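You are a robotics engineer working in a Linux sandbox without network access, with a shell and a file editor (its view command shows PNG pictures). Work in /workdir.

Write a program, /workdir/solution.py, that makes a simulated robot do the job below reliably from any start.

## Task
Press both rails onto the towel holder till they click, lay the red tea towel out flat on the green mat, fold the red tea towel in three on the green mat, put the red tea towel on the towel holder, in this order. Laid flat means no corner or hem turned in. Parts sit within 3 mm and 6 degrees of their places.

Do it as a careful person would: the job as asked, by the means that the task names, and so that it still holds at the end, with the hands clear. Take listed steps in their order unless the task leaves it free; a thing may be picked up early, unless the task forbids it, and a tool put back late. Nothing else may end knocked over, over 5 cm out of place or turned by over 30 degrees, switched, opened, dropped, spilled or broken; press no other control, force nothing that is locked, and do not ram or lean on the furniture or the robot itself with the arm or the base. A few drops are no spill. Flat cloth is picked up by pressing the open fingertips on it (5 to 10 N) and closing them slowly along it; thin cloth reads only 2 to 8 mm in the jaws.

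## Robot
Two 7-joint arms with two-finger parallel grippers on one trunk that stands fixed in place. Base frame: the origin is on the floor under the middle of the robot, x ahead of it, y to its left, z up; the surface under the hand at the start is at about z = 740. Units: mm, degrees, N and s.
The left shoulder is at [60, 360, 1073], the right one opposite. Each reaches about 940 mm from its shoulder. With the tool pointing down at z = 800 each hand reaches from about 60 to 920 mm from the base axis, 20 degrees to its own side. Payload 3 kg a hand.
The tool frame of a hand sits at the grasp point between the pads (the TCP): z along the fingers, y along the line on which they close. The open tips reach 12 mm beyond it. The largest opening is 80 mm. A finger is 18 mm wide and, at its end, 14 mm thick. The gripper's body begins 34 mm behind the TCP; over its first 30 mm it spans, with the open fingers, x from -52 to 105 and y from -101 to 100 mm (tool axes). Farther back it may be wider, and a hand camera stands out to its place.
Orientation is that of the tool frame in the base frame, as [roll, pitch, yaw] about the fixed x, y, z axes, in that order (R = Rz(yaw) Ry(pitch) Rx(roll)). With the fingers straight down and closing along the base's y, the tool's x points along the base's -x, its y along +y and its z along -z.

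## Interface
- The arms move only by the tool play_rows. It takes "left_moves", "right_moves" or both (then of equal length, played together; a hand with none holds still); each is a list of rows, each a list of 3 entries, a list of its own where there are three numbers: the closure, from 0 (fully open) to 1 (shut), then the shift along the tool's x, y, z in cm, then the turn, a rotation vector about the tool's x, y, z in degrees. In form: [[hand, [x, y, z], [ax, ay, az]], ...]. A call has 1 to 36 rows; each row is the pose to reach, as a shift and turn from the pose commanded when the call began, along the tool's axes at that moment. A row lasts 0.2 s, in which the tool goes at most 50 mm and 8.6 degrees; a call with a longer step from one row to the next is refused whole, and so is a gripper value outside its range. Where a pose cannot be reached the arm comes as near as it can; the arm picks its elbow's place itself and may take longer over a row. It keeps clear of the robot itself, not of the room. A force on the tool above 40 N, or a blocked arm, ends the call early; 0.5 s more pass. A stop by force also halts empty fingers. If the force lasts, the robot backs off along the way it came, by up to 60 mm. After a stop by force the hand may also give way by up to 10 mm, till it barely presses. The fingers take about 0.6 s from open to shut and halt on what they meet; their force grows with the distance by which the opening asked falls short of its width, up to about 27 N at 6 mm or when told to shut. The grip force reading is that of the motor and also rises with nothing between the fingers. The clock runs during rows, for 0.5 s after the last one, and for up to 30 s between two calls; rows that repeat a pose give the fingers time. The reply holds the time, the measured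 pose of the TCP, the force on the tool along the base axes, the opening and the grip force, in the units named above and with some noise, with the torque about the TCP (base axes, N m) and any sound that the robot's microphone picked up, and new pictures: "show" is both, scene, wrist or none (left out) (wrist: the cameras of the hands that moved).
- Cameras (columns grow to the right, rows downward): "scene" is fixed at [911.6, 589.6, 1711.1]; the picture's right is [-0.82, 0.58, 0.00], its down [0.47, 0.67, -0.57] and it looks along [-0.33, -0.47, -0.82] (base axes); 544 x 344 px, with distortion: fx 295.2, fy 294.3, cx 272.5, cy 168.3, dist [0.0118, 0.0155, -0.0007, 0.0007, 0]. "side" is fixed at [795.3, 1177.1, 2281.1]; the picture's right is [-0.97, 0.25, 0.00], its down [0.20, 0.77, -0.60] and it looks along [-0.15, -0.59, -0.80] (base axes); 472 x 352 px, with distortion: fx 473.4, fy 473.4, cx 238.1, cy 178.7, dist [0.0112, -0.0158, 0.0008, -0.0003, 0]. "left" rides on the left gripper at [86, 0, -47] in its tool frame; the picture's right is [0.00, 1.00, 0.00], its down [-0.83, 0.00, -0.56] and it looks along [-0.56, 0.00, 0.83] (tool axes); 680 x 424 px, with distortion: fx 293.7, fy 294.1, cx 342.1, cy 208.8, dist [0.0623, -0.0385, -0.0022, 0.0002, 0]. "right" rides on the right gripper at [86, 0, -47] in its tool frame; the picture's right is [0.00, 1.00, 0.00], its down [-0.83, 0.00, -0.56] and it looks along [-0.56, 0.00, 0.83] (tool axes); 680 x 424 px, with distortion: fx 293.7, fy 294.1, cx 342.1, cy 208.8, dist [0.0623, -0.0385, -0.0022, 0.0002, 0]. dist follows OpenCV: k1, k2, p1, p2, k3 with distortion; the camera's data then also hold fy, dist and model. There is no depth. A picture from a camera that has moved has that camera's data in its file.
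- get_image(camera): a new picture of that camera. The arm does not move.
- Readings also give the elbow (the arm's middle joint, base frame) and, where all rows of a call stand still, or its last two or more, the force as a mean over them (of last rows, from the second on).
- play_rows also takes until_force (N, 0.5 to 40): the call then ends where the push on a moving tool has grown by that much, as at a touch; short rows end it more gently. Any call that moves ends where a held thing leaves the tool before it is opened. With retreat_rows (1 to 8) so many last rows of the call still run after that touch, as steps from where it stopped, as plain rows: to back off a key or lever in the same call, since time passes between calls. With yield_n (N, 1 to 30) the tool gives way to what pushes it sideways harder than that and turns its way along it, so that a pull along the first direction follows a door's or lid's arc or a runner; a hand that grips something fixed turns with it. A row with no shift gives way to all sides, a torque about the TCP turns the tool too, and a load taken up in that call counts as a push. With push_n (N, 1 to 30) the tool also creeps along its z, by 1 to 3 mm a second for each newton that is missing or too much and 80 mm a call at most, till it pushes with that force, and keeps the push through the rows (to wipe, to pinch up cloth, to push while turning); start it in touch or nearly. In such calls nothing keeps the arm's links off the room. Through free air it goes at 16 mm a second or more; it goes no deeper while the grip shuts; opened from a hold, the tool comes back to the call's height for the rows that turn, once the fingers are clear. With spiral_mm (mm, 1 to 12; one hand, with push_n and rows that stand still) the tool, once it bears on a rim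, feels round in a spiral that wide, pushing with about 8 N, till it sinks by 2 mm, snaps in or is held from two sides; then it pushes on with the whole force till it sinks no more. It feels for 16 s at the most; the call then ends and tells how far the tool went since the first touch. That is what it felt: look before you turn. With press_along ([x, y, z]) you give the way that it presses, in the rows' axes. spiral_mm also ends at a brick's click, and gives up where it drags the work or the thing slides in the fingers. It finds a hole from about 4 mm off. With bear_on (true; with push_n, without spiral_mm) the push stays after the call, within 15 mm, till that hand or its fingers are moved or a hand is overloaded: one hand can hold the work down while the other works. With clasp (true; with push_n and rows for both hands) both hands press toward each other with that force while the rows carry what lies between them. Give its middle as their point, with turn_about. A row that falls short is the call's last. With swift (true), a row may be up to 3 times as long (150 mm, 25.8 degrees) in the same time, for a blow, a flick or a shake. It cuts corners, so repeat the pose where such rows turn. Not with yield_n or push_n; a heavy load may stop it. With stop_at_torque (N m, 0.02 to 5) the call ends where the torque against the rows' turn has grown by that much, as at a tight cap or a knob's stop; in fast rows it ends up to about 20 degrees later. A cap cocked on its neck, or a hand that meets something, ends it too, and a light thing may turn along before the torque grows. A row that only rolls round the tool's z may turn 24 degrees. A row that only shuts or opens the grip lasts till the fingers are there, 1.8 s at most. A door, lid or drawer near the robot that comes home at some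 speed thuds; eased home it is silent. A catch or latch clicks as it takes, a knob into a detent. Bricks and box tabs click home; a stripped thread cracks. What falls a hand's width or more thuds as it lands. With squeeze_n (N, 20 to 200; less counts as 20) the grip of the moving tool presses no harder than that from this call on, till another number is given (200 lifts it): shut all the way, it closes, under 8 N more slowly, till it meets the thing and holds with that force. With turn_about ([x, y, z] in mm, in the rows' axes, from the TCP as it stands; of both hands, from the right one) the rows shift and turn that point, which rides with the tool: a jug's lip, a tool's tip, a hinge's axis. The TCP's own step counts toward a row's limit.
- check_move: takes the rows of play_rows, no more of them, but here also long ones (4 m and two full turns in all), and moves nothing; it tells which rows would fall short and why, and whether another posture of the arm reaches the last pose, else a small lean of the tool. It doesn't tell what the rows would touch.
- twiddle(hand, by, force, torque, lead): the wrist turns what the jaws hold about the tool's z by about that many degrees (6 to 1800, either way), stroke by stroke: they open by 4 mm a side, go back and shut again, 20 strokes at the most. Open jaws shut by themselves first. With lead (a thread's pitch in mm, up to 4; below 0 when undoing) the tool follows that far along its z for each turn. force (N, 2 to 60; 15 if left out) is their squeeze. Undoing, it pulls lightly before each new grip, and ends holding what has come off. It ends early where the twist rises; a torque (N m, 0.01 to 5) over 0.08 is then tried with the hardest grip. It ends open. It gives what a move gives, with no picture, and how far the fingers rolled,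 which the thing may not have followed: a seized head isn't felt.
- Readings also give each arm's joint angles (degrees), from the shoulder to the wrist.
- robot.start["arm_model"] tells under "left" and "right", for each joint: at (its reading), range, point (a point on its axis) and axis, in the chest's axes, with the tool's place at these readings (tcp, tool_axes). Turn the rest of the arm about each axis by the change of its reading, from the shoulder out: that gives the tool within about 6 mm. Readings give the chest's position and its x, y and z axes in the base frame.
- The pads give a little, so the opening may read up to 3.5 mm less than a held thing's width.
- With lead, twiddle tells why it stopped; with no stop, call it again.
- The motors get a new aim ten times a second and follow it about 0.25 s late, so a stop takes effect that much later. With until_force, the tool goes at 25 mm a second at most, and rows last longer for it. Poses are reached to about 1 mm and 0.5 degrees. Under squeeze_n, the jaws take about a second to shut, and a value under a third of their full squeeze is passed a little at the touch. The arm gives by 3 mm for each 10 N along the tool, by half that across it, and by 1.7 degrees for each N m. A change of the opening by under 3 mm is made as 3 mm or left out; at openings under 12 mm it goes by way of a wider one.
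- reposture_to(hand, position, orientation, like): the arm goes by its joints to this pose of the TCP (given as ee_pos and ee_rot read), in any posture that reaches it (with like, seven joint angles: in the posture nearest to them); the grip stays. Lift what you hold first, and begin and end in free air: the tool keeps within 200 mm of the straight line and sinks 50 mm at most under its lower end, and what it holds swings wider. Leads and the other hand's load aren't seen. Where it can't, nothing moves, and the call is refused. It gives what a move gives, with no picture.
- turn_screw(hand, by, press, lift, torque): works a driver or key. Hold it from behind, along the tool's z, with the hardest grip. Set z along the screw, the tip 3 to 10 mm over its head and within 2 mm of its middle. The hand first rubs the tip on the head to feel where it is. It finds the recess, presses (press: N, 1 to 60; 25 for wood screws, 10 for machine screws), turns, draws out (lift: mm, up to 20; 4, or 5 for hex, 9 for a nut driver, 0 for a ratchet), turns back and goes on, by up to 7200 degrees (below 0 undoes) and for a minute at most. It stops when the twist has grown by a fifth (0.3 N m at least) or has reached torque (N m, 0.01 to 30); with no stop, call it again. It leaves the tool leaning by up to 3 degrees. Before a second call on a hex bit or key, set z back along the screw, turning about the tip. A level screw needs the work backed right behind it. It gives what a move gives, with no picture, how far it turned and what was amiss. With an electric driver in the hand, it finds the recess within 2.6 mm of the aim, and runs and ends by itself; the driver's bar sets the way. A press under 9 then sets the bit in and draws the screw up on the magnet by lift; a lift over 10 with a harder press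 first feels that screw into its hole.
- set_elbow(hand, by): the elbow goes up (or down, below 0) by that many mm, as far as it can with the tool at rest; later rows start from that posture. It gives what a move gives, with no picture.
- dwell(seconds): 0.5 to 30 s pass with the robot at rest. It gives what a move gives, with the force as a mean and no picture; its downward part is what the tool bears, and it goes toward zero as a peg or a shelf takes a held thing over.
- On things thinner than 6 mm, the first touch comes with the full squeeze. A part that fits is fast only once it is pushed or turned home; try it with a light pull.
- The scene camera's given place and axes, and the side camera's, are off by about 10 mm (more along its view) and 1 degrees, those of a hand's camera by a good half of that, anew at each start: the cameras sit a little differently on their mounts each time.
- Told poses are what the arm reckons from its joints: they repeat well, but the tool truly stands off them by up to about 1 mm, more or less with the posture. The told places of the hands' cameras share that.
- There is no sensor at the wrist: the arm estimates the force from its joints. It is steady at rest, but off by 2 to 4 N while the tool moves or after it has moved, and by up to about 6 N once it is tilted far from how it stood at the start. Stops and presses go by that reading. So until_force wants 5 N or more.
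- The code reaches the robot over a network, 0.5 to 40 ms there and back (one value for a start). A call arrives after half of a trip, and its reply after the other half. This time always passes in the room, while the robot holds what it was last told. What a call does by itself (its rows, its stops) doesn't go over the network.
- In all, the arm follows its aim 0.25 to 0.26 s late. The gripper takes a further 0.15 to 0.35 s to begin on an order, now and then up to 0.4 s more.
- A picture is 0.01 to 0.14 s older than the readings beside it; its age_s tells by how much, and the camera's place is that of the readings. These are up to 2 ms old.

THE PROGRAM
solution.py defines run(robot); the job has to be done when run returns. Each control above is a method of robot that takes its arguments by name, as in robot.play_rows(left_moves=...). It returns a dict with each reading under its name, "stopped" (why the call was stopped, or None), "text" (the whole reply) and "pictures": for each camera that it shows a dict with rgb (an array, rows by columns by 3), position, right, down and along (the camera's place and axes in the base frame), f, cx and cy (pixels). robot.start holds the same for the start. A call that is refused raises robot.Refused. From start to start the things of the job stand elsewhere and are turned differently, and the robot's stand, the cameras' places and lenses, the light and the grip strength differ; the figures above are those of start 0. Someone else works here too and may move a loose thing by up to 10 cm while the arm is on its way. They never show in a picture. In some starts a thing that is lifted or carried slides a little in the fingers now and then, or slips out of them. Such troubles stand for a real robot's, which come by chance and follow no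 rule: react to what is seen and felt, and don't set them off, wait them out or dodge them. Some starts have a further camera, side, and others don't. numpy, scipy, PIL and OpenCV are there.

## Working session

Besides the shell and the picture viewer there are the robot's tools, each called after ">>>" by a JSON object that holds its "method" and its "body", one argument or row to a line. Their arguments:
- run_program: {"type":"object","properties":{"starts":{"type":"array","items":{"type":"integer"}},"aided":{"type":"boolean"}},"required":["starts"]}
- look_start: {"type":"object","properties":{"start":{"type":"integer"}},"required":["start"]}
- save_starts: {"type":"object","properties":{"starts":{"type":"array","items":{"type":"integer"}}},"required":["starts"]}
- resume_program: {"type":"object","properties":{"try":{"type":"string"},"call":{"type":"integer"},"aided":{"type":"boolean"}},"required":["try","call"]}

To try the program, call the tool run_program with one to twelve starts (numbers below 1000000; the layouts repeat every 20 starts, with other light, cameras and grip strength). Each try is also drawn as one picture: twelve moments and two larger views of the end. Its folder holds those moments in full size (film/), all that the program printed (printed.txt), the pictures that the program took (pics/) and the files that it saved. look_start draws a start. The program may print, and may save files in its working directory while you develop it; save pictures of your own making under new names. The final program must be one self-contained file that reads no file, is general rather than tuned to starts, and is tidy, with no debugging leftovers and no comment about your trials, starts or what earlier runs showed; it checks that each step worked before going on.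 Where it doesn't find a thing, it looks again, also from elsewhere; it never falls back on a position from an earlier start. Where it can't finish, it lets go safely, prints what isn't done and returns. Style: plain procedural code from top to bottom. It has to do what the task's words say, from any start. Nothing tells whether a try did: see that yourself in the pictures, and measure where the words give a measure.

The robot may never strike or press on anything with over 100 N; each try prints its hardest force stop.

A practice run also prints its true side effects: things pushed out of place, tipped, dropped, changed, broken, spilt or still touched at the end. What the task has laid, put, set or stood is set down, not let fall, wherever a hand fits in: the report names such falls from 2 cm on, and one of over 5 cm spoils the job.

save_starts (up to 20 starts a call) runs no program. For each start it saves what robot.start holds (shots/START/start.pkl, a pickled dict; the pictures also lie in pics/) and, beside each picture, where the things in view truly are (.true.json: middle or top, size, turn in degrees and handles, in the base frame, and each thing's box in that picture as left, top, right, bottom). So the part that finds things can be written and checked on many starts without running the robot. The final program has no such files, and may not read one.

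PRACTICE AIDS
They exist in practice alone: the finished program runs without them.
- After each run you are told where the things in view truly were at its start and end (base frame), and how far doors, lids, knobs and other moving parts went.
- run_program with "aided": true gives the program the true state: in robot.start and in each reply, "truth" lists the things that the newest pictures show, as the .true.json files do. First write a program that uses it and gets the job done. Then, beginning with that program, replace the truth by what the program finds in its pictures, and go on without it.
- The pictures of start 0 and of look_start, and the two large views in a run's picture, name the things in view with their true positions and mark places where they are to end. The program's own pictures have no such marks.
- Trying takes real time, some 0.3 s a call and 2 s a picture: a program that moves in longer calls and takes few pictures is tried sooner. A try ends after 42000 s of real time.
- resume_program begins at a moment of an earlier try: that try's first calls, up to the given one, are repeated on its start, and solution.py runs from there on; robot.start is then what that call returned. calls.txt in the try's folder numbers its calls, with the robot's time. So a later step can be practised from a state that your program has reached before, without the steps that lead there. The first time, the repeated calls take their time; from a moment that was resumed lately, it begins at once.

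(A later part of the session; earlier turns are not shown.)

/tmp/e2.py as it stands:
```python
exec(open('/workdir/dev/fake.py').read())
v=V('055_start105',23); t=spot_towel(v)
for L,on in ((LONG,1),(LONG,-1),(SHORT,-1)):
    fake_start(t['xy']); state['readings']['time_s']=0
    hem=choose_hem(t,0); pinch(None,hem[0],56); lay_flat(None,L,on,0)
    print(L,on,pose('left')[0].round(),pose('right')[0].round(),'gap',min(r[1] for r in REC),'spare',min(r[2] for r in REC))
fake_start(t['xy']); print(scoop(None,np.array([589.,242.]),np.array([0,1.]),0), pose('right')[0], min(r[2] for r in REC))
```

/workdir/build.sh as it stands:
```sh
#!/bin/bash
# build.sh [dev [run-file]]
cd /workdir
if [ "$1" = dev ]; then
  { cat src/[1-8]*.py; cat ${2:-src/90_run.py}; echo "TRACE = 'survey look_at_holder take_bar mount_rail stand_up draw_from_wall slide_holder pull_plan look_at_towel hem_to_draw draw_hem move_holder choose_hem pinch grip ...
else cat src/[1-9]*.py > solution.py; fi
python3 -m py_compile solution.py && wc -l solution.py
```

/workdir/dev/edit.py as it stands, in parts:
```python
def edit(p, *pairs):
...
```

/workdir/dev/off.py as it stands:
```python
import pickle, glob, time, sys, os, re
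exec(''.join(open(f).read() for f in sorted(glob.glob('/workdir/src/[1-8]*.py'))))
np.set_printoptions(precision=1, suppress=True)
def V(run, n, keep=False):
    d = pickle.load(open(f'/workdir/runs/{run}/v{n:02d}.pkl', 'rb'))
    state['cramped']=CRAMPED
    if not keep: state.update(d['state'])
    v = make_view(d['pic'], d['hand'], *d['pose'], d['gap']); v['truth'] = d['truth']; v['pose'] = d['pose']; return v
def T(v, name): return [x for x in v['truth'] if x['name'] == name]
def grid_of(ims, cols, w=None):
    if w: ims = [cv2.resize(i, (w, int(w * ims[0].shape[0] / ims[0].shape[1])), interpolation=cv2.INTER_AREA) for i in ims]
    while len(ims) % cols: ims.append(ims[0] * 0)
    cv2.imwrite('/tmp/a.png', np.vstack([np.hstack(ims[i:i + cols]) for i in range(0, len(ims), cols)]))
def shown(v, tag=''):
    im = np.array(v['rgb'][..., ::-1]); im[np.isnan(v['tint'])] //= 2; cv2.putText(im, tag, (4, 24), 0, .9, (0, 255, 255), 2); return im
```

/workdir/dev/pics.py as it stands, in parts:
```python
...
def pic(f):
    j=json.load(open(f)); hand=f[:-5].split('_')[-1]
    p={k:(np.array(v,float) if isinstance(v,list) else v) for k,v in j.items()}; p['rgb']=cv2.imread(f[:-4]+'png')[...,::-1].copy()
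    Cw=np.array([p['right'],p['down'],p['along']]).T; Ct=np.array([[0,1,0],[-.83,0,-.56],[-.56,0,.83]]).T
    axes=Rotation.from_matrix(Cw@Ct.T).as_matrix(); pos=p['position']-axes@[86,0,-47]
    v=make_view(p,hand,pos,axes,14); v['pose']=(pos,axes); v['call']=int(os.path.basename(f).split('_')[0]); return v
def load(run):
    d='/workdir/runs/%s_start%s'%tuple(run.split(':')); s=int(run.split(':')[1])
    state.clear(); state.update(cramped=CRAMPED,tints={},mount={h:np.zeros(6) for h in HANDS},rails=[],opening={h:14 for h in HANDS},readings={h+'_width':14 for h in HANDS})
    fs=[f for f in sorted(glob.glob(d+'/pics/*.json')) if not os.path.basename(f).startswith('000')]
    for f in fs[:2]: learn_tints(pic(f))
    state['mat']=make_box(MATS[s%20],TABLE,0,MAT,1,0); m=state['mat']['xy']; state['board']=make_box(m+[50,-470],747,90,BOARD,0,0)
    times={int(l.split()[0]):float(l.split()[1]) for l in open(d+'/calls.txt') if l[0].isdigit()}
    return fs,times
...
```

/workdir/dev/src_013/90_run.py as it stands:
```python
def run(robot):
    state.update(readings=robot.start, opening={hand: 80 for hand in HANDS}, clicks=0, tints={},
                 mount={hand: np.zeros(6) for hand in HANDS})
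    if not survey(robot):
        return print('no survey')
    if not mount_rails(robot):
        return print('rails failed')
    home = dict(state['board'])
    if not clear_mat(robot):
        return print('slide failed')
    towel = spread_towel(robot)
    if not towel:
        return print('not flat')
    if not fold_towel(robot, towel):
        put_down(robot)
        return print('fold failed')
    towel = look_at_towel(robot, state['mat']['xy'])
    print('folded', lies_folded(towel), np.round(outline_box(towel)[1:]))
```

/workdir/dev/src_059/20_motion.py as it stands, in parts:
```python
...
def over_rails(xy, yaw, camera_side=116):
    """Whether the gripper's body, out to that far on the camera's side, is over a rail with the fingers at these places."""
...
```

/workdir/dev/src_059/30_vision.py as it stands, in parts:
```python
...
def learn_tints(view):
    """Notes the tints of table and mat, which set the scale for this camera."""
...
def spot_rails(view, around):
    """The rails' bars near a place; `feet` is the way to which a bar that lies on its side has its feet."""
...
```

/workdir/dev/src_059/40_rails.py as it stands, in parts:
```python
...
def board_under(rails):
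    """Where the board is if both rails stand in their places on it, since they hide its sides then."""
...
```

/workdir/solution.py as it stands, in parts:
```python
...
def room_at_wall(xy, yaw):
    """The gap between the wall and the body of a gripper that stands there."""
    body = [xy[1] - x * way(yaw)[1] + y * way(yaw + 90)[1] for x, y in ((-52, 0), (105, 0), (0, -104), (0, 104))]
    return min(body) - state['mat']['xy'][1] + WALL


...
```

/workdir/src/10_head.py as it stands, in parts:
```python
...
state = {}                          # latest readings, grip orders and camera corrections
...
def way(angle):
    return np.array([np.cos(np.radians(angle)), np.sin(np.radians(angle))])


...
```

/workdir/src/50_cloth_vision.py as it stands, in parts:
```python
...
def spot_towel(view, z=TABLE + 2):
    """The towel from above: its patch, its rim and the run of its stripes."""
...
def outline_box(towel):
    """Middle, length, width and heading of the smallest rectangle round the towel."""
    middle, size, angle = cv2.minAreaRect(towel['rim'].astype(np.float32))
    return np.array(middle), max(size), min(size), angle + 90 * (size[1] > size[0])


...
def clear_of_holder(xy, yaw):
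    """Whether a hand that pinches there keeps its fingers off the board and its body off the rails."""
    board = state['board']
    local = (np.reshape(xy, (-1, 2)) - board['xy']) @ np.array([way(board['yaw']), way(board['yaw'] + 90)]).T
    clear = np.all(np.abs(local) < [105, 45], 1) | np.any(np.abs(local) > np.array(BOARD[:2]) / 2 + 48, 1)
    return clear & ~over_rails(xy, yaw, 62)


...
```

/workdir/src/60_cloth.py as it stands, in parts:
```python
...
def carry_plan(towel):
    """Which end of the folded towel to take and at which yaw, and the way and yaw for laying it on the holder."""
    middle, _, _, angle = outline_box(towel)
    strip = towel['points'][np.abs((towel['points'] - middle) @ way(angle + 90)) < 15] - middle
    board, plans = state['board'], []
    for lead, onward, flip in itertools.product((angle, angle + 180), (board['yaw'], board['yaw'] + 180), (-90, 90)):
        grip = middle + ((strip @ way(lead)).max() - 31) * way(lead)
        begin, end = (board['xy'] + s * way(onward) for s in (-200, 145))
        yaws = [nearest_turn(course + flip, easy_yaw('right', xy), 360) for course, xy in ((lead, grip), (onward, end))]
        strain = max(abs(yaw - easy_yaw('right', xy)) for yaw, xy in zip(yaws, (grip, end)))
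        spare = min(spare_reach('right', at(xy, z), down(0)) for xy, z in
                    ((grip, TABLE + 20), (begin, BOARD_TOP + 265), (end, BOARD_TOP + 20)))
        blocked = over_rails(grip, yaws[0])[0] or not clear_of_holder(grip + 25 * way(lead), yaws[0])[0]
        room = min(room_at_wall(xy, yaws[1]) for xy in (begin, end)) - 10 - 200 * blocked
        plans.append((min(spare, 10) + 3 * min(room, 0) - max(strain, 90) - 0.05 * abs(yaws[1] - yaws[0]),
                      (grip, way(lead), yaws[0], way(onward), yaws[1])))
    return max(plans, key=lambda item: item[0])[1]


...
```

```bash
cd /workdir; python3 dev/pics.py 059:169 0 140 9 3.6 ; grep -n "def move_holder" -B2 -A32 src/40_rails.py; grep -n "def holder_reach" -A8 src/*.py; grep -n "def look_at_holder" -A25 src/*.py; ls runs/059_start169/pics | grep right.png | tr '\n' ' '
```

```text
49
308-
309-
310:def move_holder(robot, xy):
311-    """Slides the holder to a place and sees to it that its rails are still on."""
312-    for _ in range(4):
313-        if state['popped'] and not mount_rails(robot):
314-            break
315-        arrived = slide_holder(robot, xy)
316-        if not state['popped']:
317-            return arrived
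318-    return False
319-
320-
321-def clear_place():
322-    """Where the holder leaves the hands and the towel room on the mat."""
323-    middle = state['mat']['xy'][1]
324-    rails, plate = holder_reach()
325-    y = max(min(middle - 335 - rails, middle - 265 - plate), middle - WALL + 24 + plate)
326-    return slid_to(min(y, state['board']['xy'][1]))
327-
328-
src/40_rails.py:196:def holder_reach():
src/40_rails.py-197-    """How far the rails and the board stand out from the holder's middle along y."""
src/40_rails.py-198-    extent = np.abs([way(state['board']['yaw'])[1], way(state['board']['yaw'] + 90)[1]])
src/40_rails.py-199-    return extent @ [BAR[0] / 2, SEAT + BAR[1] / 2], extent @ BOARD[:2] / 2
src/40_rails.py-200-
src/40_rails.py-201-
src/40_rails.py-202-def diagonals():
src/40_rails.py-203-    """From the holder's middle to the two feet of one rail."""
src/40_rails.py-204-    yaw = state['board']['yaw']
src/40_rails.py:39:def look_at_holder(robot):
src/40_rails.py-40-    """Measures the board and the rails on or beside it anew; False if the board can't be seen from anywhere."""
src/40_rails.py-41-    settled = 0
src/40_rails.py-42-    for turn, height in ((90, 355), (90, 385), (0, 450), (90, 500), (90, 370)):
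src/40_rails.py-43-        known = state['board']
src/40_rails.py-44-        view = look(robot, 'right', known['xy'], nearest_turn(known['yaw'] + turn, FROM_INSIDE), height)
src/40_rails.py-45-        rails = spot_rails(view, known['xy'])
src/40_rails.py-46-        board = board_under(rails)
src/40_rails.py-47-        if not board:
src/40_rails.py-48-            board = spot_board(view)
src/40_rails.py-49-            if not board:
src/40_rails.py-50-                continue
src/40_rails.py-51-            fit_boxes([view], [board], (8, 4))
src/40_rails.py-52-        board['yaw'] = nearest_turn(board['yaw'], known['yaw'])
src/40_rails.py-53-        state['board'] = board
src/40_rails.py-54-        if np.linalg.norm(board['xy'] - known['xy']) < 20:
src/40_rails.py-55-            state['rails'], settled = rails, settled + 1
src/40_rails.py-56-            if len(rails) == 2 or settled == 3:
src/40_rails.py-57-                break
src/40_rails.py-58-    return settled > 0
src/40_rails.py-59-
src/40_rails.py-60-
src/40_rails.py-61-# ---------------------------------------------------------------- the rails
src/40_rails.py-62-
src/40_rails.py-63-def on_board(xy):
src/40_rails.py-64-    """A place along and across the holder's axis."""
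000_right.png 003_right.png 007_right.png 010_right.png 013_right.png 015_right.png 027_right.png 029_right.png 041_right.png 051_right.png 069_right.png 208_right.png 210_right.png 219_right.png 227_right.png 243_right.png 245_right.png 247_right.png 249_right.png 257_right.png 267_right.png 273_right.png 280_right.png 292_right.png 315_right.png 428_right.png 434_right.png 440_right.png 443_right.png 451_right.png 459_right.png 474_right.png 485_right.png 617_right.png 619_right.png 631_right.png 633_right.png 
```

```bash
cd /workdir; python3 - <<'E'
import cv2,numpy as np
ims=[]
for n in (210,219,227,434,440,443,451,619,631):
    im=cv2.imread('runs/059_start169/pics/%03d_right.png'%n); cv2.putText(im,str(n),(4,22),0,.8,(0,0,0),2); ims.append(im)
cv2.imwrite('/tmp/a.png',cv2.resize(np.vstack([np.hstack(ims[i:i+3]) for i in (0,3,6)]),None,fx=.75,fy=.75,interpolation=cv2.INTER_AREA))
E
sed -n 205,308p src/40_rails.py
```

```text
    return np.array([along * FEET * way(yaw) + SEAT * way(yaw + 90) for along in (1, -1)])


def pull_plan(shift):
    """Of the two pulls along diagonals that add up to a shift, the handier one: start, way to the foot, pull, tool axes."""
    board, plans = state['board'], []
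    for diagonal, share in zip(diagonals(), np.linalg.solve(diagonals().T, shift)):
        normal, pull = board['yaw'] + 90 * np.sign(share), share * diagonal
        start = board['xy'] + np.sign(share) * diagonal - 31 * way(normal)
        on_table = board['xy'][0] + pull[0] - state['mat']['xy'][0] + FRONT - 120
        for yaw, pitch in ((normal, -20), (normal + 180, 20)):
            room = min(min(room_at_wall(xy, yaw), spare_reach('right', at(xy, BOARD_TOP + 18), down(yaw, pitch)),
                           148 - abs(nearest_turn(yaw - easy_yaw('right', xy), 0, 360))) for xy in (start, start + pull))
            plans.append(((np.linalg.norm(pull) > 10, min(room, on_table)), (start, way(normal), pull, down(yaw, pitch))))
    return max(plans, key=lambda item: item[0])[1]


def slide_holder(robot, xy):
    """Draws the holder over the table by the foot of a rail, low down where that doesn't prise it off; True once seen at xy.

    It follows the foot without turning if the pull runs along the line from its middle.
    """
    state.setdefault('home', state['board']['xy'])
    for _ in range(6):
        board = state['board']
        if np.linalg.norm(xy - board['xy']) < 18 or state['popped']:
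            break
        start, outward, pull, axes = pull_plan(xy - board['xy'])
        mounted = np.sign(outward @ way(board['yaw'] + 90)) in [seat_of(rail) for rail in state['rails']]
        start, foot = (at(start + along * outward, BOARD_TOP + 18) for along in (0, 12))
        if go_alone(robot, 'right', (at(start, 835), axes, 12 if mounted else 5)):
            travel(robot, step=8, until_force=8, right=[(start, axes)])
        if np.linalg.norm(pose('right')[0] - start) < 4:
            travel(robot, step=6, until_force=14, right=[(foot, axes), (foot + at(pull + 6 * unit(pull), 0), axes)])
            board['xy'] = board['xy'] + (pose('right')[0] - foot)[:2]
        position = pose('right')[0] - at(12 * outward, 0)
        travel(robot, step=20, right=[(position, axes), (at(position, 850), axes)])
        if not look_at_holder(robot):
            return False
    return np.linalg.norm(xy - state['board']['xy']) < 35


def slid_to(y):
    """A place for the holder at that y, along a diagonal as far as the table and the reach allow."""
    x, diagonal = state['board']['xy'][0], max(diagonals(), key=lambda line: abs(line[1]))
    drifted = x + (y - state['board']['xy'][1]) * diagonal[0] / diagonal[1]
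    return np.array([np.clip(drifted, min(x, state['mat']['xy'][0] - 50), max(x, 720)), y])


def draw_from_wall(robot, rail, distance):
    """Makes room beside a rail that has fallen by the wall, and slides it out to where it can be gripped."""
    if surface(rail['xy']) == TABLE:
        slide_holder(robot, slid_to(max(state['board']['xy'][1], state['mat']['xy'][1] - WALL + 430)))
    if room_at_wall(rail['xy'], -90) > -8:
        press_and_slide(robot, at(rail['xy'], surface(rail['xy']) + BAR[2] + 13), down(-90, -12), distance * way(90), 14, 6)


def look_for_rails(robot):
    """Both rails, on the holder or, failing that, with one of them on the mat or by the wall."""
    if look_at_holder(robot) and len(state['rails']) == 2:
        return state['rails']
    rails = []
    board, mat = state['board']['xy'], state['mat']['xy']
    for xy, yaw, height in ((board, 0, 400), (mat, 0, 400), (np.array([board[0], mat[1] - WALL + 160]), -60, 330)):
        for rail in spot_rails(look(robot, 'right', xy, yaw, height), xy) if len(rails) < 2 else []:
            if all(np.linalg.norm(rail['xy'] - other['xy']) > 15 for other in rails):
                rails.append(rail)
    return rails


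def mount_rails(robot):
    """Clicks both rails on, also if they slip or fall on the way or have popped off again; True when both are on."""
    clicked = state['clicked']
    for _ in range(14):
        rails = look_for_rails(robot)
        seats = [seat_of(rail) for rail in rails]
        if len(rails) == 2:
            clicked &= set(seats)
        if state['popped']:
            state['popped'] = False
            for rail, seat in zip(rails, seats):
                if seat in clicked and take_standing(robot, rail):
                    press_home(robot, state['clicks'], (22, 30))
                    let_go(robot, ['right'], 44)
            continue
        if len(clicked) == 2:
            return True
        waiting = [(rail, seat) for rail, seat in zip(rails, seats) if seat not in clicked]
        if not waiting:
            continue
        rail, seat = max(waiting, key=lambda item: (stands(item[0]), item[1] != 0))
        room = min(room_at_wall(rail['xy'] + along * way(rail['yaw']), nearest_turn(rail['yaw'], easy_yaw('right', rail['xy'])))
                   for along in (-95, 95))
        if not stands(rail) and room < 0:
            draw_from_wall(robot, rail, 25 - room)
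        elif not stands(rail):
            stand_up(robot, rail)
        else:
            others = [on_board(other['xy'])[1] for other in rails if other is not rail]
            side = seat or -sum(seats) or (1 if on_board(rail['xy'])[1] > np.mean(others or [0]) else -1)
            if mount_rail(robot, rail, side):
                clicked.add(side)
    return False
```

View /tmp/a.png

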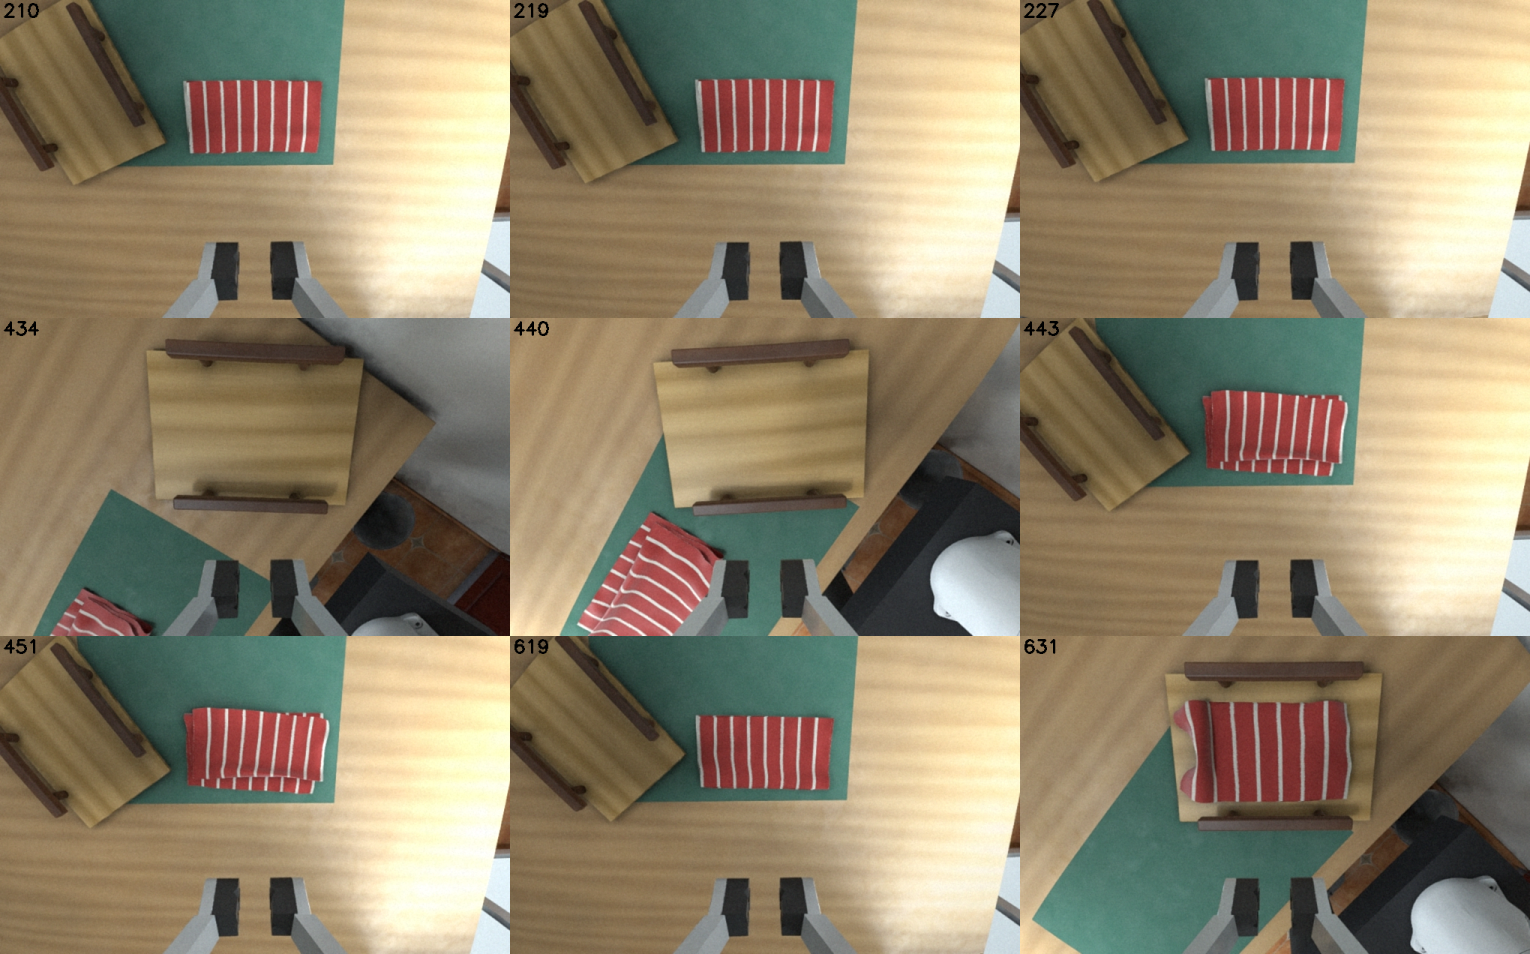

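```bash
cd /workdir; cat > /tmp/p9.py <<'E'
exec(open('/workdir/dev/pics.py').read().split("if __name__")[0])
fs,times=load('059:169')
P=lambda n:pic('/workdir/runs/059_start169/pics/%03d_right.json'%n)
learn_tints(P(3))
for a,b in ((208,210),(440,443),(617,619)):
    rails=spot_rails(P(a),np.array([501,-381.])); state['rails']=rails; state['board']=B=board_under(rails)
    t=spot_towel(P(b)); m,l,w,ang=outline_box(t); g=m-[0,l/2-31]
    print(B['xy'].round(),round(B['yaw']),'right grip',g.round(),[bool(over_rails(g-[0,s],0)[0]) for s in (0,10,20,30,40,50,60)],[bool(clear_of_holder(g-[0,s],0)[0]) for s in (0,10,20,30,40,50,60)],[np.round(x).tolist() for x in carry_plan(t)])
    for r in rails: print('   rail ends',[(r['xy']+s*110*way(r['yaw'])-g).round().tolist() for s in (-1,1)])
E
python3 /tmp/p9.py; cat runs/059_start169/printed.txt; grep -n -i "stop" runs/059_start169/calls.txt | head
```

```text
[ 491. -367.] -155 right grip [ 543. -136.] [True, True, True, True, True, True, True] [False, False, False, False, False, False, False] [[543.0, -136.0], [0.0, -1.0], 0.0, [-1.0, -0.0], -65.0]
   rail ends [[91.0, -277.0], [-110.0, -368.0]]
   rail ends [[6.0, -93.0], [-193.0, -187.0]]
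[ 499. -372.] -145 right grip [ 535. -145.] [True, True, True, True, True, True, True] [False, False, False, False, False, False, False] [[529.0, -141.0], [-0.0, -1.0], -3.0, [-1.0, -1.0], -55.0]
   rail ends [[112.0, -247.0], [-68.0, -372.0]]
   rail ends [[-3.0, -83.0], [-183.0, -209.0]]
[ 489. -369.] -139 right grip [ 544. -143.] [True, True, True, True, True, True, True] [False, False, False, False, False, False, False] [[546.0, 68.0], [0.0, 1.0], -1.0, [1.0, 1.0], -49.0]
   rail ends [[94.0, -231.0], [-73.0, -375.0]]
   rail ends [[-37.0, -78.0], [-204.0, -222.0]]
Done: both rails clicked on, the towel folded in three and on the holder.
```

```bash
cd /workdir; python3 - <<'E'
exec(open('dev/edit.py').read())
edit('60_cloth.py', ("""        room = min(room_at_wall(xy, yaws[1]) for xy in (begin, end)) - 10 - 200 * blocked
        plans.append((min(spare, 10) + 3 * min(room, 0) - max(strain, 90) - 0.05 * abs(yaws[1] - yaws[0]),
""","""        room = min(room_at_wall(xy, yaws[1]) for xy in (begin, end)) - 10
        plans.append((min(spare, 10) + 3 * min(room, 0) - 600 * blocked - max(strain, 90) - 0.05 * abs(yaws[1] - yaws[0]),
"""),
("blocked = over_rails(grip, yaws[0])[0] or not clear_of_holder(grip + 25 * way(lead), yaws[0])[0]",
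 "blocked = over_rails(grip + 15 * way(lead), yaws[0])[0] or not clear_of_holder(grip + 25 * way(lead), yaws[0])[0]"))
E
./build.sh; head -5 dev/off.py; python3 /tmp/p9.py | grep grip;  python3 dev/plans.py | grep board | cut -c1-150 > /tmp/plans_new.txt; diff /tmp/plans_old.txt /tmp/plans_new.txt; python3 /tmp/e.py | tail -3; python3 /tmp/e2.py | tail -3; diff -r dev/src_059 src; awk 'length>135' solution.py
```

```text
1598 solution.py
import pickle, glob, time, sys, os, re
exec(''.join(open(f).read() for f in sorted(glob.glob('/workdir/src/[1-8]*.py'))))
np.set_printoptions(precision=1, suppress=True)
def V(run, n, keep=False):
    d = pickle.load(open(f'/workdir/runs/{run}/v{n:02d}.pkl', 'rb'))
[ 491. -367.] -155 right grip [ 543. -136.] [True, True, True, True, True, True, True] [False, False, False, False, False, False, False] [[542.0, 77.0], [-0.0, 1.0], 0.0, [-1.0, -0.0], 115.0]
[ 499. -372.] -145 right grip [ 535. -145.] [True, True, True, True, True, True, True] [False, False, False, False, False, False, False] [[540.0, 83.0], [0.0, 1.0], -3.0, [1.0, 1.0], -55.0]
[ 489. -369.] -139 right grip [ 544. -143.] [True, True, True, True, True, True, True] [False, False, False, False, False, False, False] [[546.0, 68.0], [0.0, 1.0], -1.0, [1.0, 1.0], -49.0]
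9c9
< 9 [ 470. -105.] board [ 501. -381.] 199 short 0 | grip [ 536. -134.] yaw 0 strain -55 -88 spare [196, 184, 140, -13] rails False | right end over rail
---
> 9 [ 470. -105.] board [ 501. -381.] 199 short 0 | grip [536.  83.] yaw 0 strain -72 91 spare [132, 142, 140, -13] rails False | right end over rails [
14c14
< 14 [ 620. -105.] board [ 693. -396.] -17 short 0 | grip [ 566. -134.] yaw 0 strain -54 48 spare [223, 211, 130, 11] rails False | right end over rails
---
> 14 [ 620. -105.] board [ 693. -396.] -17 short 0 | grip [566.  83.] yaw 180 strain 108 48 spare [110, 119, 130, 11] rails False | right end over rails
15 57 0.75 ['draw_hem'] gap 104 spare 51
17 16 0.64 ['draw_hem'] gap 106 spare 72
18 31 0.33 ['move'] gap 0 spare 0
450.0 -1 [435. 217. 759.] [ 435. -217.  759.] gap 145 spare 28
280.0 -1 [435. 132. 759.] [ 435. -132.  759.] gap 45 spare 10
True [589. 217. 840.] 1
diff -r dev/src_059/10_head.py src/10_head.py
28c28
< FOLDING = [(0, 296), (160, 140), (112, 127), (68, 92), (42, 50), (33, 23)]      # from the lowest hem: onward, up
---
> FOLDING = [(0, 296), (160, 140), (111, 128), (60, 100), (29, 56), (20, 23)]     # from the lowest hem: onward, up
diff -r dev/src_059/50_cloth_vision.py src/50_cloth_vision.py
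80,82c80,82
< def is_whole(towel, end):
<     """Whether the long hem shows at this end; turned under, it leaves a stripe too near the rim."""
<     edge = towel['rim'][np.argmin(np.linalg.norm(towel['rim'] - end['xy'] - 40 * end['along'], axis=1))]
---
> def is_whole(towel, end, distance=40):
>     """Whether the long hem shows that far from this end; turned under, it leaves a stripe too near the rim."""
>     edge = towel['rim'][np.argmin(np.linalg.norm(towel['rim'] - end['xy'] - distance * end['along'], axis=1))]
142c142,143
<     return (all(is_whole(towel, end) for end in ends) and sum(end['misfit'] == KINKED for end in ends) <= kinks
---
>     return (all(is_whole(towel, end, distance) for end in ends for distance in (40, 95, 150, 205))
>             and sum(end['misfit'] == KINKED for end in ends) <= kinks
diff -r dev/src_059/60_cloth.py src/60_cloth.py
227c227
<                         ((0, 0), (13, 1), (26, 2), (38, 3), (47, 20), (47, 60))]
---
>                         ((0, 0), (9, 1), (18, 2), (27, 3), (34, 20), (34, 60))]
244,245c244,246
<         room = min(room_at_wall(xy, yaws[1]) for xy in (begin, end)) - 10 - 200 * over_rails(grip, yaws[0])[0]
<         plans.append((min(spare, 10) + 3 * min(room, 0) - max(strain, 90) - 0.05 * abs(yaws[1] - yaws[0]),
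---
>         blocked = over_rails(grip + 15 * way(lead), yaws[0])[0] or not clear_of_holder(grip + 25 * way(lead), yaws[0])[0]
>         room = min(room_at_wall(xy, yaws[1]) for xy in (begin, end)) - 10
>         plans.append((min(spare, 10) + 3 * min(room, 0) - 600 * blocked - max(strain, 90) - 0.05 * abs(yaws[1] - yaws[0]),
```

```bash
cd /workdir; sed -e "s/^    for dxy in.*/    g=c-[0,109]; print('   margins',n,[s for s in range(-20,80,5) if over_rails(g-[0,s],0)[0]][:1],[s for s in range(-20,80,5) if not clear_of_holder(g-[0,s],0)[0]][:1])\n    for dxy in ():/" dev/plans.py > /tmp/pl.py; python3 /tmp/pl.py | grep margins | tr '\n' ';'; echo; grep -h -A3 "> carry_stack" runs/0[45]*_start{14,34,54,74,94,114,134,154}/log.txt 2>/dev/null | grep scoop | head; grep -h "> scoop" runs/*/log.txt | awk '{print $NF}' | tr -d ')' | awk '{printf "%d\n", $1/30+100.5}' | sort -n | uniq -c
```

```text
   margins 0 [45] [45];   margins 1 [-20] [-20];   margins 2 [60] [];   margins 4 [65] [];   margins 5 [75] [];   margins 6 [35] [35];   margins 7 [70] [70];   margins 8 [25] [30];   margins 9 [5] [5];   margins 10 [] [];   margins 11 [] [];   margins 12 [] [];   margins 13 [40] [];   margins 14 [25] [25];   margins 15 [] [];   margins 16 [] [];   margins 17 [] [];   margins 18 [40] [];   margins 19 [] [];
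     39 100
      1 103
```

```bash
cd /workdir; ./build.sh; rm -rf dev/src_071; cp -r src dev/src_071; grep -c "TRACE\|_log" solution.py; df -h /workdir | tail -1
```

```text
1598 solution.py
0
/dev/vda        252G  7.2G   75G   9% /
```

>>> {"method": "run_program", "body": {
  "starts": [172,173,174,175,176,177,178,179,180,181,182,189]
}}

```text
start 172: the program ran to its end; ended at 749 s after 317 calls; force stops 0; side effects: none; picture: runs/071_start172/film.png
truly, at the start (base frame, mm): towel holder middle [562.0, -341.0, 754.0], turned 146.0 degrees; side rail middle [532.0, -321.0, 778.0], turned 146.0 degrees; side rail middle [592.0, -361.0, 778.0], turned 146.0 degrees; red tea towel middle [402.0, 374.0, 758.0], its own corners [[442.0, 362.0, 741.0], [509.0, 282.0, 762.0], [331.0, 378.0, 741.0], [458.0, 480.0, 750.0]], 26% lying open; green mat top [470.0, 45.0, 740.0], turned -90.0 degrees; towel holder top [562.0, -341.0, 754.0], turned 146.0 degrees
truly, at the end (base frame, mm): towel holder middle [559.0, -338.0, 754.0], turned 144.0 degrees; side rail middle [479.0, -278.0, 778.0], turned 143.0 degrees; side rail middle [639.0, -397.0, 778.0], turned 144.0 degrees; red tea towel middle [562.0, -332.0, 760.0], its own corners [[682.0, -277.0, 755.0], [506.0, -483.0, 760.0], [437.0, -389.0, 773.0], [596.0, -183.0, 755.0]], 33% lying open; green mat top [470.0, 45.0, 740.0], turned -90.0 degrees; towel holder top [559.0, -338.0, 754.0], turned 144.0 degrees
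Done: both rails clicked on, the towel folded in three and on the holder.

start 173: the program ran to its end; ended at 551 s after 363 calls; force stops 0; side effects: none; picture: runs/071_start173/film.png
truly, at the start (base frame, mm): towel holder middle [524.0, -316.0, 754.0], turned -15.0 degrees; side rail middle [559.0, -325.0, 778.0], turned -15.0 degrees; side rail middle [489.0, -307.0, 778.0], turned -15.0 degrees; red tea towel middle [456.0, 335.0, 761.0], its own corners [[495.0, 308.0, 742.0], [518.0, 218.0, 765.0], [355.0, 441.0, 742.0], [490.0, 457.0, 742.0]], 27% lying open; green mat top [520.0, -5.0, 740.0], turned -90.0 degrees; towel holder top [524.0, -316.0, 754.0], turned -15.0 degrees
truly, at the end (base frame, mm): towel holder middle [504.0, -311.0, 754.0], turned -12.0 degrees; side rail middle [602.0, -331.0, 778.0], turned -12.0 degrees; side rail middle [351.0, -286.0, 749.0], turned 170.0 degrees; red tea towel middle [456.0, 335.0, 761.0], its own corners [[495.0, 308.0, 742.0], [518.0, 218.0, 765.0], [355.0, 441.0, 742.0], [490.0, 457.0, 742.0]], 27% lying open; green mat top [520.0, -5.0, 740.0], turned -90.0 degrees; towel holder top [504.0, -311.0, 754.0], turned -12.0 degrees
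Not done: the rails are not both clicked on; the towel was not begun.

start 174: the program ran to its end; ended at 403 s after 171 calls; force stops 0; side effects: none; picture: runs/071_start174/film.png
truly, at the start (base frame, mm): towel holder middle [693.0, -397.0, 754.0], turned -107.0 degrees; side rail middle [682.0, -431.0, 778.0], turned -107.0 degrees; side rail middle [703.0, -362.0, 778.0], turned -107.0 degrees; red tea towel middle [539.0, 270.0, 762.0], its own corners [[580.0, 258.0, 742.0], [608.0, 164.0, 769.0], [432.0, 311.0, 743.0], [599.0, 388.0, 751.0]], 24% lying open; green mat top [620.0, -105.0, 740.0], turned -90.0 degrees; towel holder top [693.0, -397.0, 754.0], turned -107.0 degrees
truly, at the end (base frame, mm): towel holder middle [676.0, -403.0, 754.0], turned -113.0 degrees; side rail middle [637.0, -495.0, 778.0], turned -113.0 degrees; side rail middle [716.0, -311.0, 778.0], turned -114.0 degrees; red tea towel middle [688.0, -413.0, 761.0], its own corners [[789.0, -513.0, 757.0], [543.0, -409.0, 774.0], [604.0, -305.0, 759.0], [809.0, -398.0, 755.0]], 31% lying open; green mat top [620.0, -105.0, 740.0], turned -90.0 degrees; towel holder top [676.0, -403.0, 754.0], turned -113.0 degrees
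Done: both rails clicked on, the towel folded in three and on the holder.

start 175: the program ran to its end; ended at 3079 s after 1289 calls; force stops 0; side effects: none; picture: runs/071_start175/film.png
truly, at the start (base frame, mm): towel holder middle [449.0, -415.0, 754.0], turned 86.0 degrees; side rail middle [452.0, -379.0, 778.0], turned 86.0 degrees; side rail middle [447.0, -451.0, 778.0], turned 86.0 degrees; red tea towel middle [384.0, 417.0, 760.0], its own corners [[423.0, 397.0, 741.0], [475.0, 323.0, 742.0], [290.0, 449.0, 741.0], [420.0, 535.0, 741.0]], 24% lying open; green mat top [470.0, -5.0, 740.0], turned -90.0 degrees; towel holder top [449.0, -415.0, 754.0], turned 86.0 degrees
truly, at the end (base frame, mm): towel holder middle [449.0, -413.0, 754.0], turned 82.0 degrees; side rail middle [463.0, -314.0, 778.0], turned 82.0 degrees; side rail middle [435.0, -512.0, 778.0], turned 82.0 degrees; red tea towel middle [629.0, 47.0, 744.0], its own corners [[650.0, 302.0, 749.0], [494.0, 171.0, 741.0], [696.0, -175.0, 741.0], [502.0, -84.0, 748.0]], 56% lying open; green mat top [470.0, -5.0, 740.0], turned -90.0 degrees; towel holder top [449.0, -413.0, 754.0], turned 82.0 degrees
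Not done: the towel is not laid flat, folded or on the holder.

start 176: the program ran to its end; ended at 299 s after 186 calls; force stops 0; side effects: none; picture: runs/071_start176/film.png
truly, at the start (base frame, mm): towel holder middle [446.0, -514.0, 754.0], turned 88.0 degrees; side rail middle [447.0, -478.0, 778.0], turned 88.0 degrees; side rail middle [444.0, -550.0, 778.0], turned 88.0 degrees; red tea towel middle [418.0, 273.0, 763.0], its own corners [[450.0, 255.0, 741.0], [496.0, 181.0, 767.0], [302.0, 305.0, 743.0], [464.0, 405.0, 754.0]], 23% lying open; green mat top [470.0, -105.0, 740.0], turned -90.0 degrees; towel holder top [446.0, -514.0, 754.0], turned 88.0 degrees
truly, at the end (base frame, mm): towel holder middle [413.0, -316.0, 754.0], turned 88.0 degrees; side rail middle [416.0, -217.0, 778.0], turned 88.0 degrees; side rail middle [509.0, -66.0, 764.0], turned 180.0 degrees; red tea towel middle [418.0, 273.0, 763.0], its own corners [[450.0, 255.0, 741.0], [496.0, 181.0, 767.0], [302.0, 305.0, 743.0], [464.0, 405.0, 754.0]], 23% lying open; green mat top [470.0, -105.0, 740.0], turned -90.0 degrees; towel holder top [413.0, -316.0, 754.0], turned 88.0 degrees
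Not done: the rails are not both clicked on; the towel was not begun.

start 177: the program ran to its end; ended at 361 s after 163 calls; force stops 0; side effects: none; picture: runs/071_start177/film.png
truly, at the start (base frame, mm): towel holder middle [548.0, -468.0, 754.0], turned -172.0 degrees; side rail middle [513.0, -473.0, 778.0], turned -172.0 degrees; side rail middle [584.0, -463.0, 778.0], turned -172.0 degrees; red tea towel middle [437.0, 305.0, 759.0], its own corners [[476.0, 298.0, 741.0], [526.0, 206.0, 760.0], [348.0, 406.0, 741.0], [501.0, 380.0, 749.0]], 27% lying open; green mat top [470.0, -105.0, 740.0], turned -90.0 degrees; towel holder top [548.0, -468.0, 754.0], turned -172.0 degrees
truly, at the end (base frame, mm): towel holder middle [556.0, -469.0, 754.0], turned -176.0 degrees; side rail middle [456.0, -476.0, 778.0], turned -176.0 degrees; side rail middle [656.0, -462.0, 778.0], turned -176.0 degrees; red tea towel middle [550.0, -481.0, 760.0], its own corners [[564.0, -320.0, 757.0], [633.0, -586.0, 756.0], [502.0, -621.0, 755.0], [476.0, -357.0, 763.0]], 34% lying open; green mat top [470.0, -105.0, 740.0], turned -90.0 degrees; towel holder top [556.0, -469.0, 754.0], turned -176.0 degrees
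Done: both rails clicked on, the towel folded in three and on the holder.

start 178: the program ran to its end; ended at 3031 s after 1267 calls; force stops 1, the hardest at 58 N; side effects: none; picture: runs/071_start178/film.png
truly, at the start (base frame, mm): towel holder middle [449.0, -381.0, 754.0], turned -29.0 degrees; side rail middle [480.0, -398.0, 778.0], turned -29.0 degrees; side rail middle [417.0, -363.0, 778.0], turned -29.0 degrees; red tea towel middle [305.0, 309.0, 763.0], its own corners [[337.0, 285.0, 741.0], [379.0, 213.0, 784.0], [225.0, 311.0, 743.0], [327.0, 470.0, 745.0]], 23% lying open; green mat top [420.0, -55.0, 740.0], turned -90.0 degrees; towel holder top [449.0, -381.0, 754.0], turned -29.0 degrees
truly, at the end (base frame, mm): towel holder middle [440.0, -379.0, 754.0], turned -24.0 degrees; side rail middle [531.0, -419.0, 778.0], turned -24.0 degrees; side rail middle [348.0, -338.0, 778.0], turned -24.0 degrees; red tea towel middle [523.0, -49.0, 744.0], its own corners [[425.0, -183.0, 768.0], [602.0, -250.0, 741.0], [643.0, 168.0, 744.0], [451.0, 142.0, 741.0]], 71% lying open; green mat top [420.0, -55.0, 740.0], turned -90.0 degrees; towel holder top [440.0, -379.0, 754.0], turned -24.0 degrees
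Not done: the towel is not laid flat, folded or on the holder.

start 179: the program ran to its end; ended at 400 s after 163 calls; force stops 0; side effects: none; picture: runs/071_start179/film.png
truly, at the start (base frame, mm): towel holder middle [687.0, -463.0, 754.0], turned -62.0 degrees; side rail middle [704.0, -495.0, 778.0], turned -62.0 degrees; side rail middle [670.0, -432.0, 778.0], turned -62.0 degrees; red tea towel middle [553.0, 328.0, 761.0], its own corners [[588.0, 309.0, 741.0], [636.0, 234.0, 742.0], [432.0, 404.0, 743.0], [603.0, 430.0, 752.0]], 25% lying open; green mat top [570.0, -55.0, 740.0], turned -90.0 degrees; towel holder top [687.0, -463.0, 754.0], turned -62.0 degrees
truly, at the end (base frame, mm): towel holder middle [686.0, -463.0, 754.0], turned -58.0 degrees; side rail middle [738.0, -548.0, 778.0], turned -58.0 degrees; side rail middle [634.0, -378.0, 778.0], turned -58.0 degrees; red tea towel middle [692.0, -459.0, 760.0], its own corners [[593.0, -585.0, 755.0], [829.0, -447.0, 755.0], [776.0, -329.0, 755.0], [555.0, -464.0, 764.0]], 34% lying open; green mat top [570.0, -55.0, 740.0], turned -90.0 degrees; towel holder top [686.0, -463.0, 754.0], turned -58.0 degrees
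Done: both rails clicked on, the towel folded in three and on the holder.

start 180: the program ran to its end; ended at 376 s after 161 calls; force stops 1, the hardest at 41 N; side effects: none; picture: runs/071_start180/film.png
truly, at the start (base frame, mm): towel holder middle [476.0, -335.0, 754.0], turned 130.0 degrees; side rail middle [453.0, -308.0, 778.0], turned 130.0 degrees; side rail middle [499.0, -363.0, 778.0], turned 130.0 degrees; red tea towel middle [442.0, 367.0, 762.0], its own corners [[473.0, 348.0, 741.0], [506.0, 261.0, 742.0], [362.0, 409.0, 741.0], [508.0, 468.0, 742.0]], 21% lying open; green mat top [470.0, -5.0, 740.0], turned -90.0 degrees; towel holder top [476.0, -335.0, 754.0], turned 130.0 degrees
truly, at the end (base frame, mm): towel holder middle [472.0, -332.0, 754.0], turned 136.0 degrees; side rail middle [399.0, -264.0, 778.0], turned 137.0 degrees; side rail middle [544.0, -401.0, 778.0], turned 136.0 degrees; red tea towel middle [479.0, -326.0, 760.0], its own corners [[348.0, -367.0, 764.0], [537.0, -182.0, 755.0], [611.0, -287.0, 755.0], [413.0, -475.0, 755.0]], 34% lying open; green mat top [470.0, -5.0, 740.0], turned -90.0 degrees; towel holder top [472.0, -332.0, 754.0], turned 136.0 degrees
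Done: both rails clicked on, the towel folded in three and on the holder.

start 181: the program ran to its end; ended at 298 s after 126 calls; force stops 0; side effects: none; picture: runs/071_start181/film.png
truly, at the start (base frame, mm): towel holder middle [644.0, -203.0, 754.0], turned -129.0 degrees; side rail middle [621.0, -231.0, 778.0], turned -129.0 degrees; side rail middle [666.0, -175.0, 778.0], turned -129.0 degrees; red tea towel middle [497.0, 426.0, 763.0], its own corners [[532.0, 392.0, 741.0], [559.0, 303.0, 766.0], [416.0, 449.0, 741.0], [535.0, 562.0, 741.0]], 25% lying open; green mat top [620.0, 45.0, 740.0], turned -90.0 degrees; towel holder top [644.0, -203.0, 754.0], turned -129.0 degrees
truly, at the end (base frame, mm): towel holder middle [651.0, -223.0, 754.0], turned -134.0 degrees; side rail middle [581.0, -295.0, 778.0], turned -134.0 degrees; side rail middle [721.0, -152.0, 778.0], turned -134.0 degrees; red tea towel middle [645.0, -218.0, 760.0], its own corners [[607.0, -89.0, 755.0], [788.0, -291.0, 755.0], [689.0, -342.0, 783.0], [495.0, -168.0, 755.0]], 34% lying open; green mat top [620.0, 45.0, 740.0], turned -90.0 degrees; towel holder top [651.0, -223.0, 754.0], turned -134.0 degrees
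Done: both rails clicked on, the towel folded in three and on the holder.

start 182: the program ran to its end; ended at 602 s after 281 calls; force stops 0; side effects: none; picture: runs/071_start182/film.png
truly, at the start (base frame, mm): towel holder middle [544.0, -363.0, 754.0], turned 1.0 degrees; side rail middle [580.0, -362.0, 778.0], turned 1.0 degrees; side rail middle [508.0, -364.0, 778.0], turned 1.0 degrees; red tea towel middle [531.0, 269.0, 763.0], its own corners [[555.0, 244.0, 741.0], [612.0, 171.0, 765.0], [433.0, 248.0, 741.0], [553.0, 396.0, 741.0]], 23% lying open; green mat top [570.0, -55.0, 740.0], turned -90.0 degrees; towel holder top [544.0, -363.0, 754.0], turned 1.0 degrees
truly, at the end (base frame, mm): towel holder middle [539.0, -362.0, 754.0], turned 0.0 degrees; side rail middle [639.0, -362.0, 778.0], turned 0.0 degrees; side rail middle [439.0, -363.0, 778.0], turned 0.0 degrees; red tea towel middle [536.0, -343.0, 760.0], its own corners [[462.0, -477.0, 756.0], [470.0, -219.0, 755.0], [572.0, -221.0, 755.0], [589.0, -443.0, 765.0]], 31% lying open; green mat top [570.0, -55.0, 740.0], turned -90.0 degrees; towel holder top [539.0, -362.0, 754.0], turned 0.0 degrees
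Done: both rails clicked on, the towel folded in three and on the holder.

start 189: the program ran to its end; ended at 380 s after 161 calls; force stops 0; side effects: none; picture: runs/071_start189/film.png
truly, at the start (base frame, mm): towel holder middle [500.0, -381.0, 754.0], turned 109.0 degrees; side rail middle [489.0, -347.0, 778.0], turned 109.0 degrees; side rail middle [512.0, -415.0, 778.0], turned 109.0 degrees; red tea towel middle [413.0, 269.0, 761.0], its own corners [[447.0, 246.0, 741.0], [498.0, 170.0, 763.0], [280.0, 293.0, 743.0], [431.0, 401.0, 741.0]], 25% lying open; green mat top [470.0, -105.0, 740.0], turned -90.0 degrees; towel holder top [500.0, -381.0, 754.0], turned 109.0 degrees
truly, at the end (base frame, mm): towel holder middle [493.0, -369.0, 754.0], turned 115.0 degrees; side rail middle [451.0, -278.0, 778.0], turned 115.0 degrees; side rail middle [534.0, -460.0, 778.0], turned 115.0 degrees; red tea towel middle [486.0, -382.0, 759.0], its own corners [[612.0, -291.0, 759.0], [353.0, -362.0, 755.0], [389.0, -484.0, 758.0], [613.0, -389.0, 776.0]], 34% lying open; green mat top [470.0, -105.0, 740.0], turned -90.0 degrees; towel holder top [493.0, -369.0, 754.0], turned 115.0 degrees
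Done: both rails clicked on, the towel folded in three and on the holder.
```

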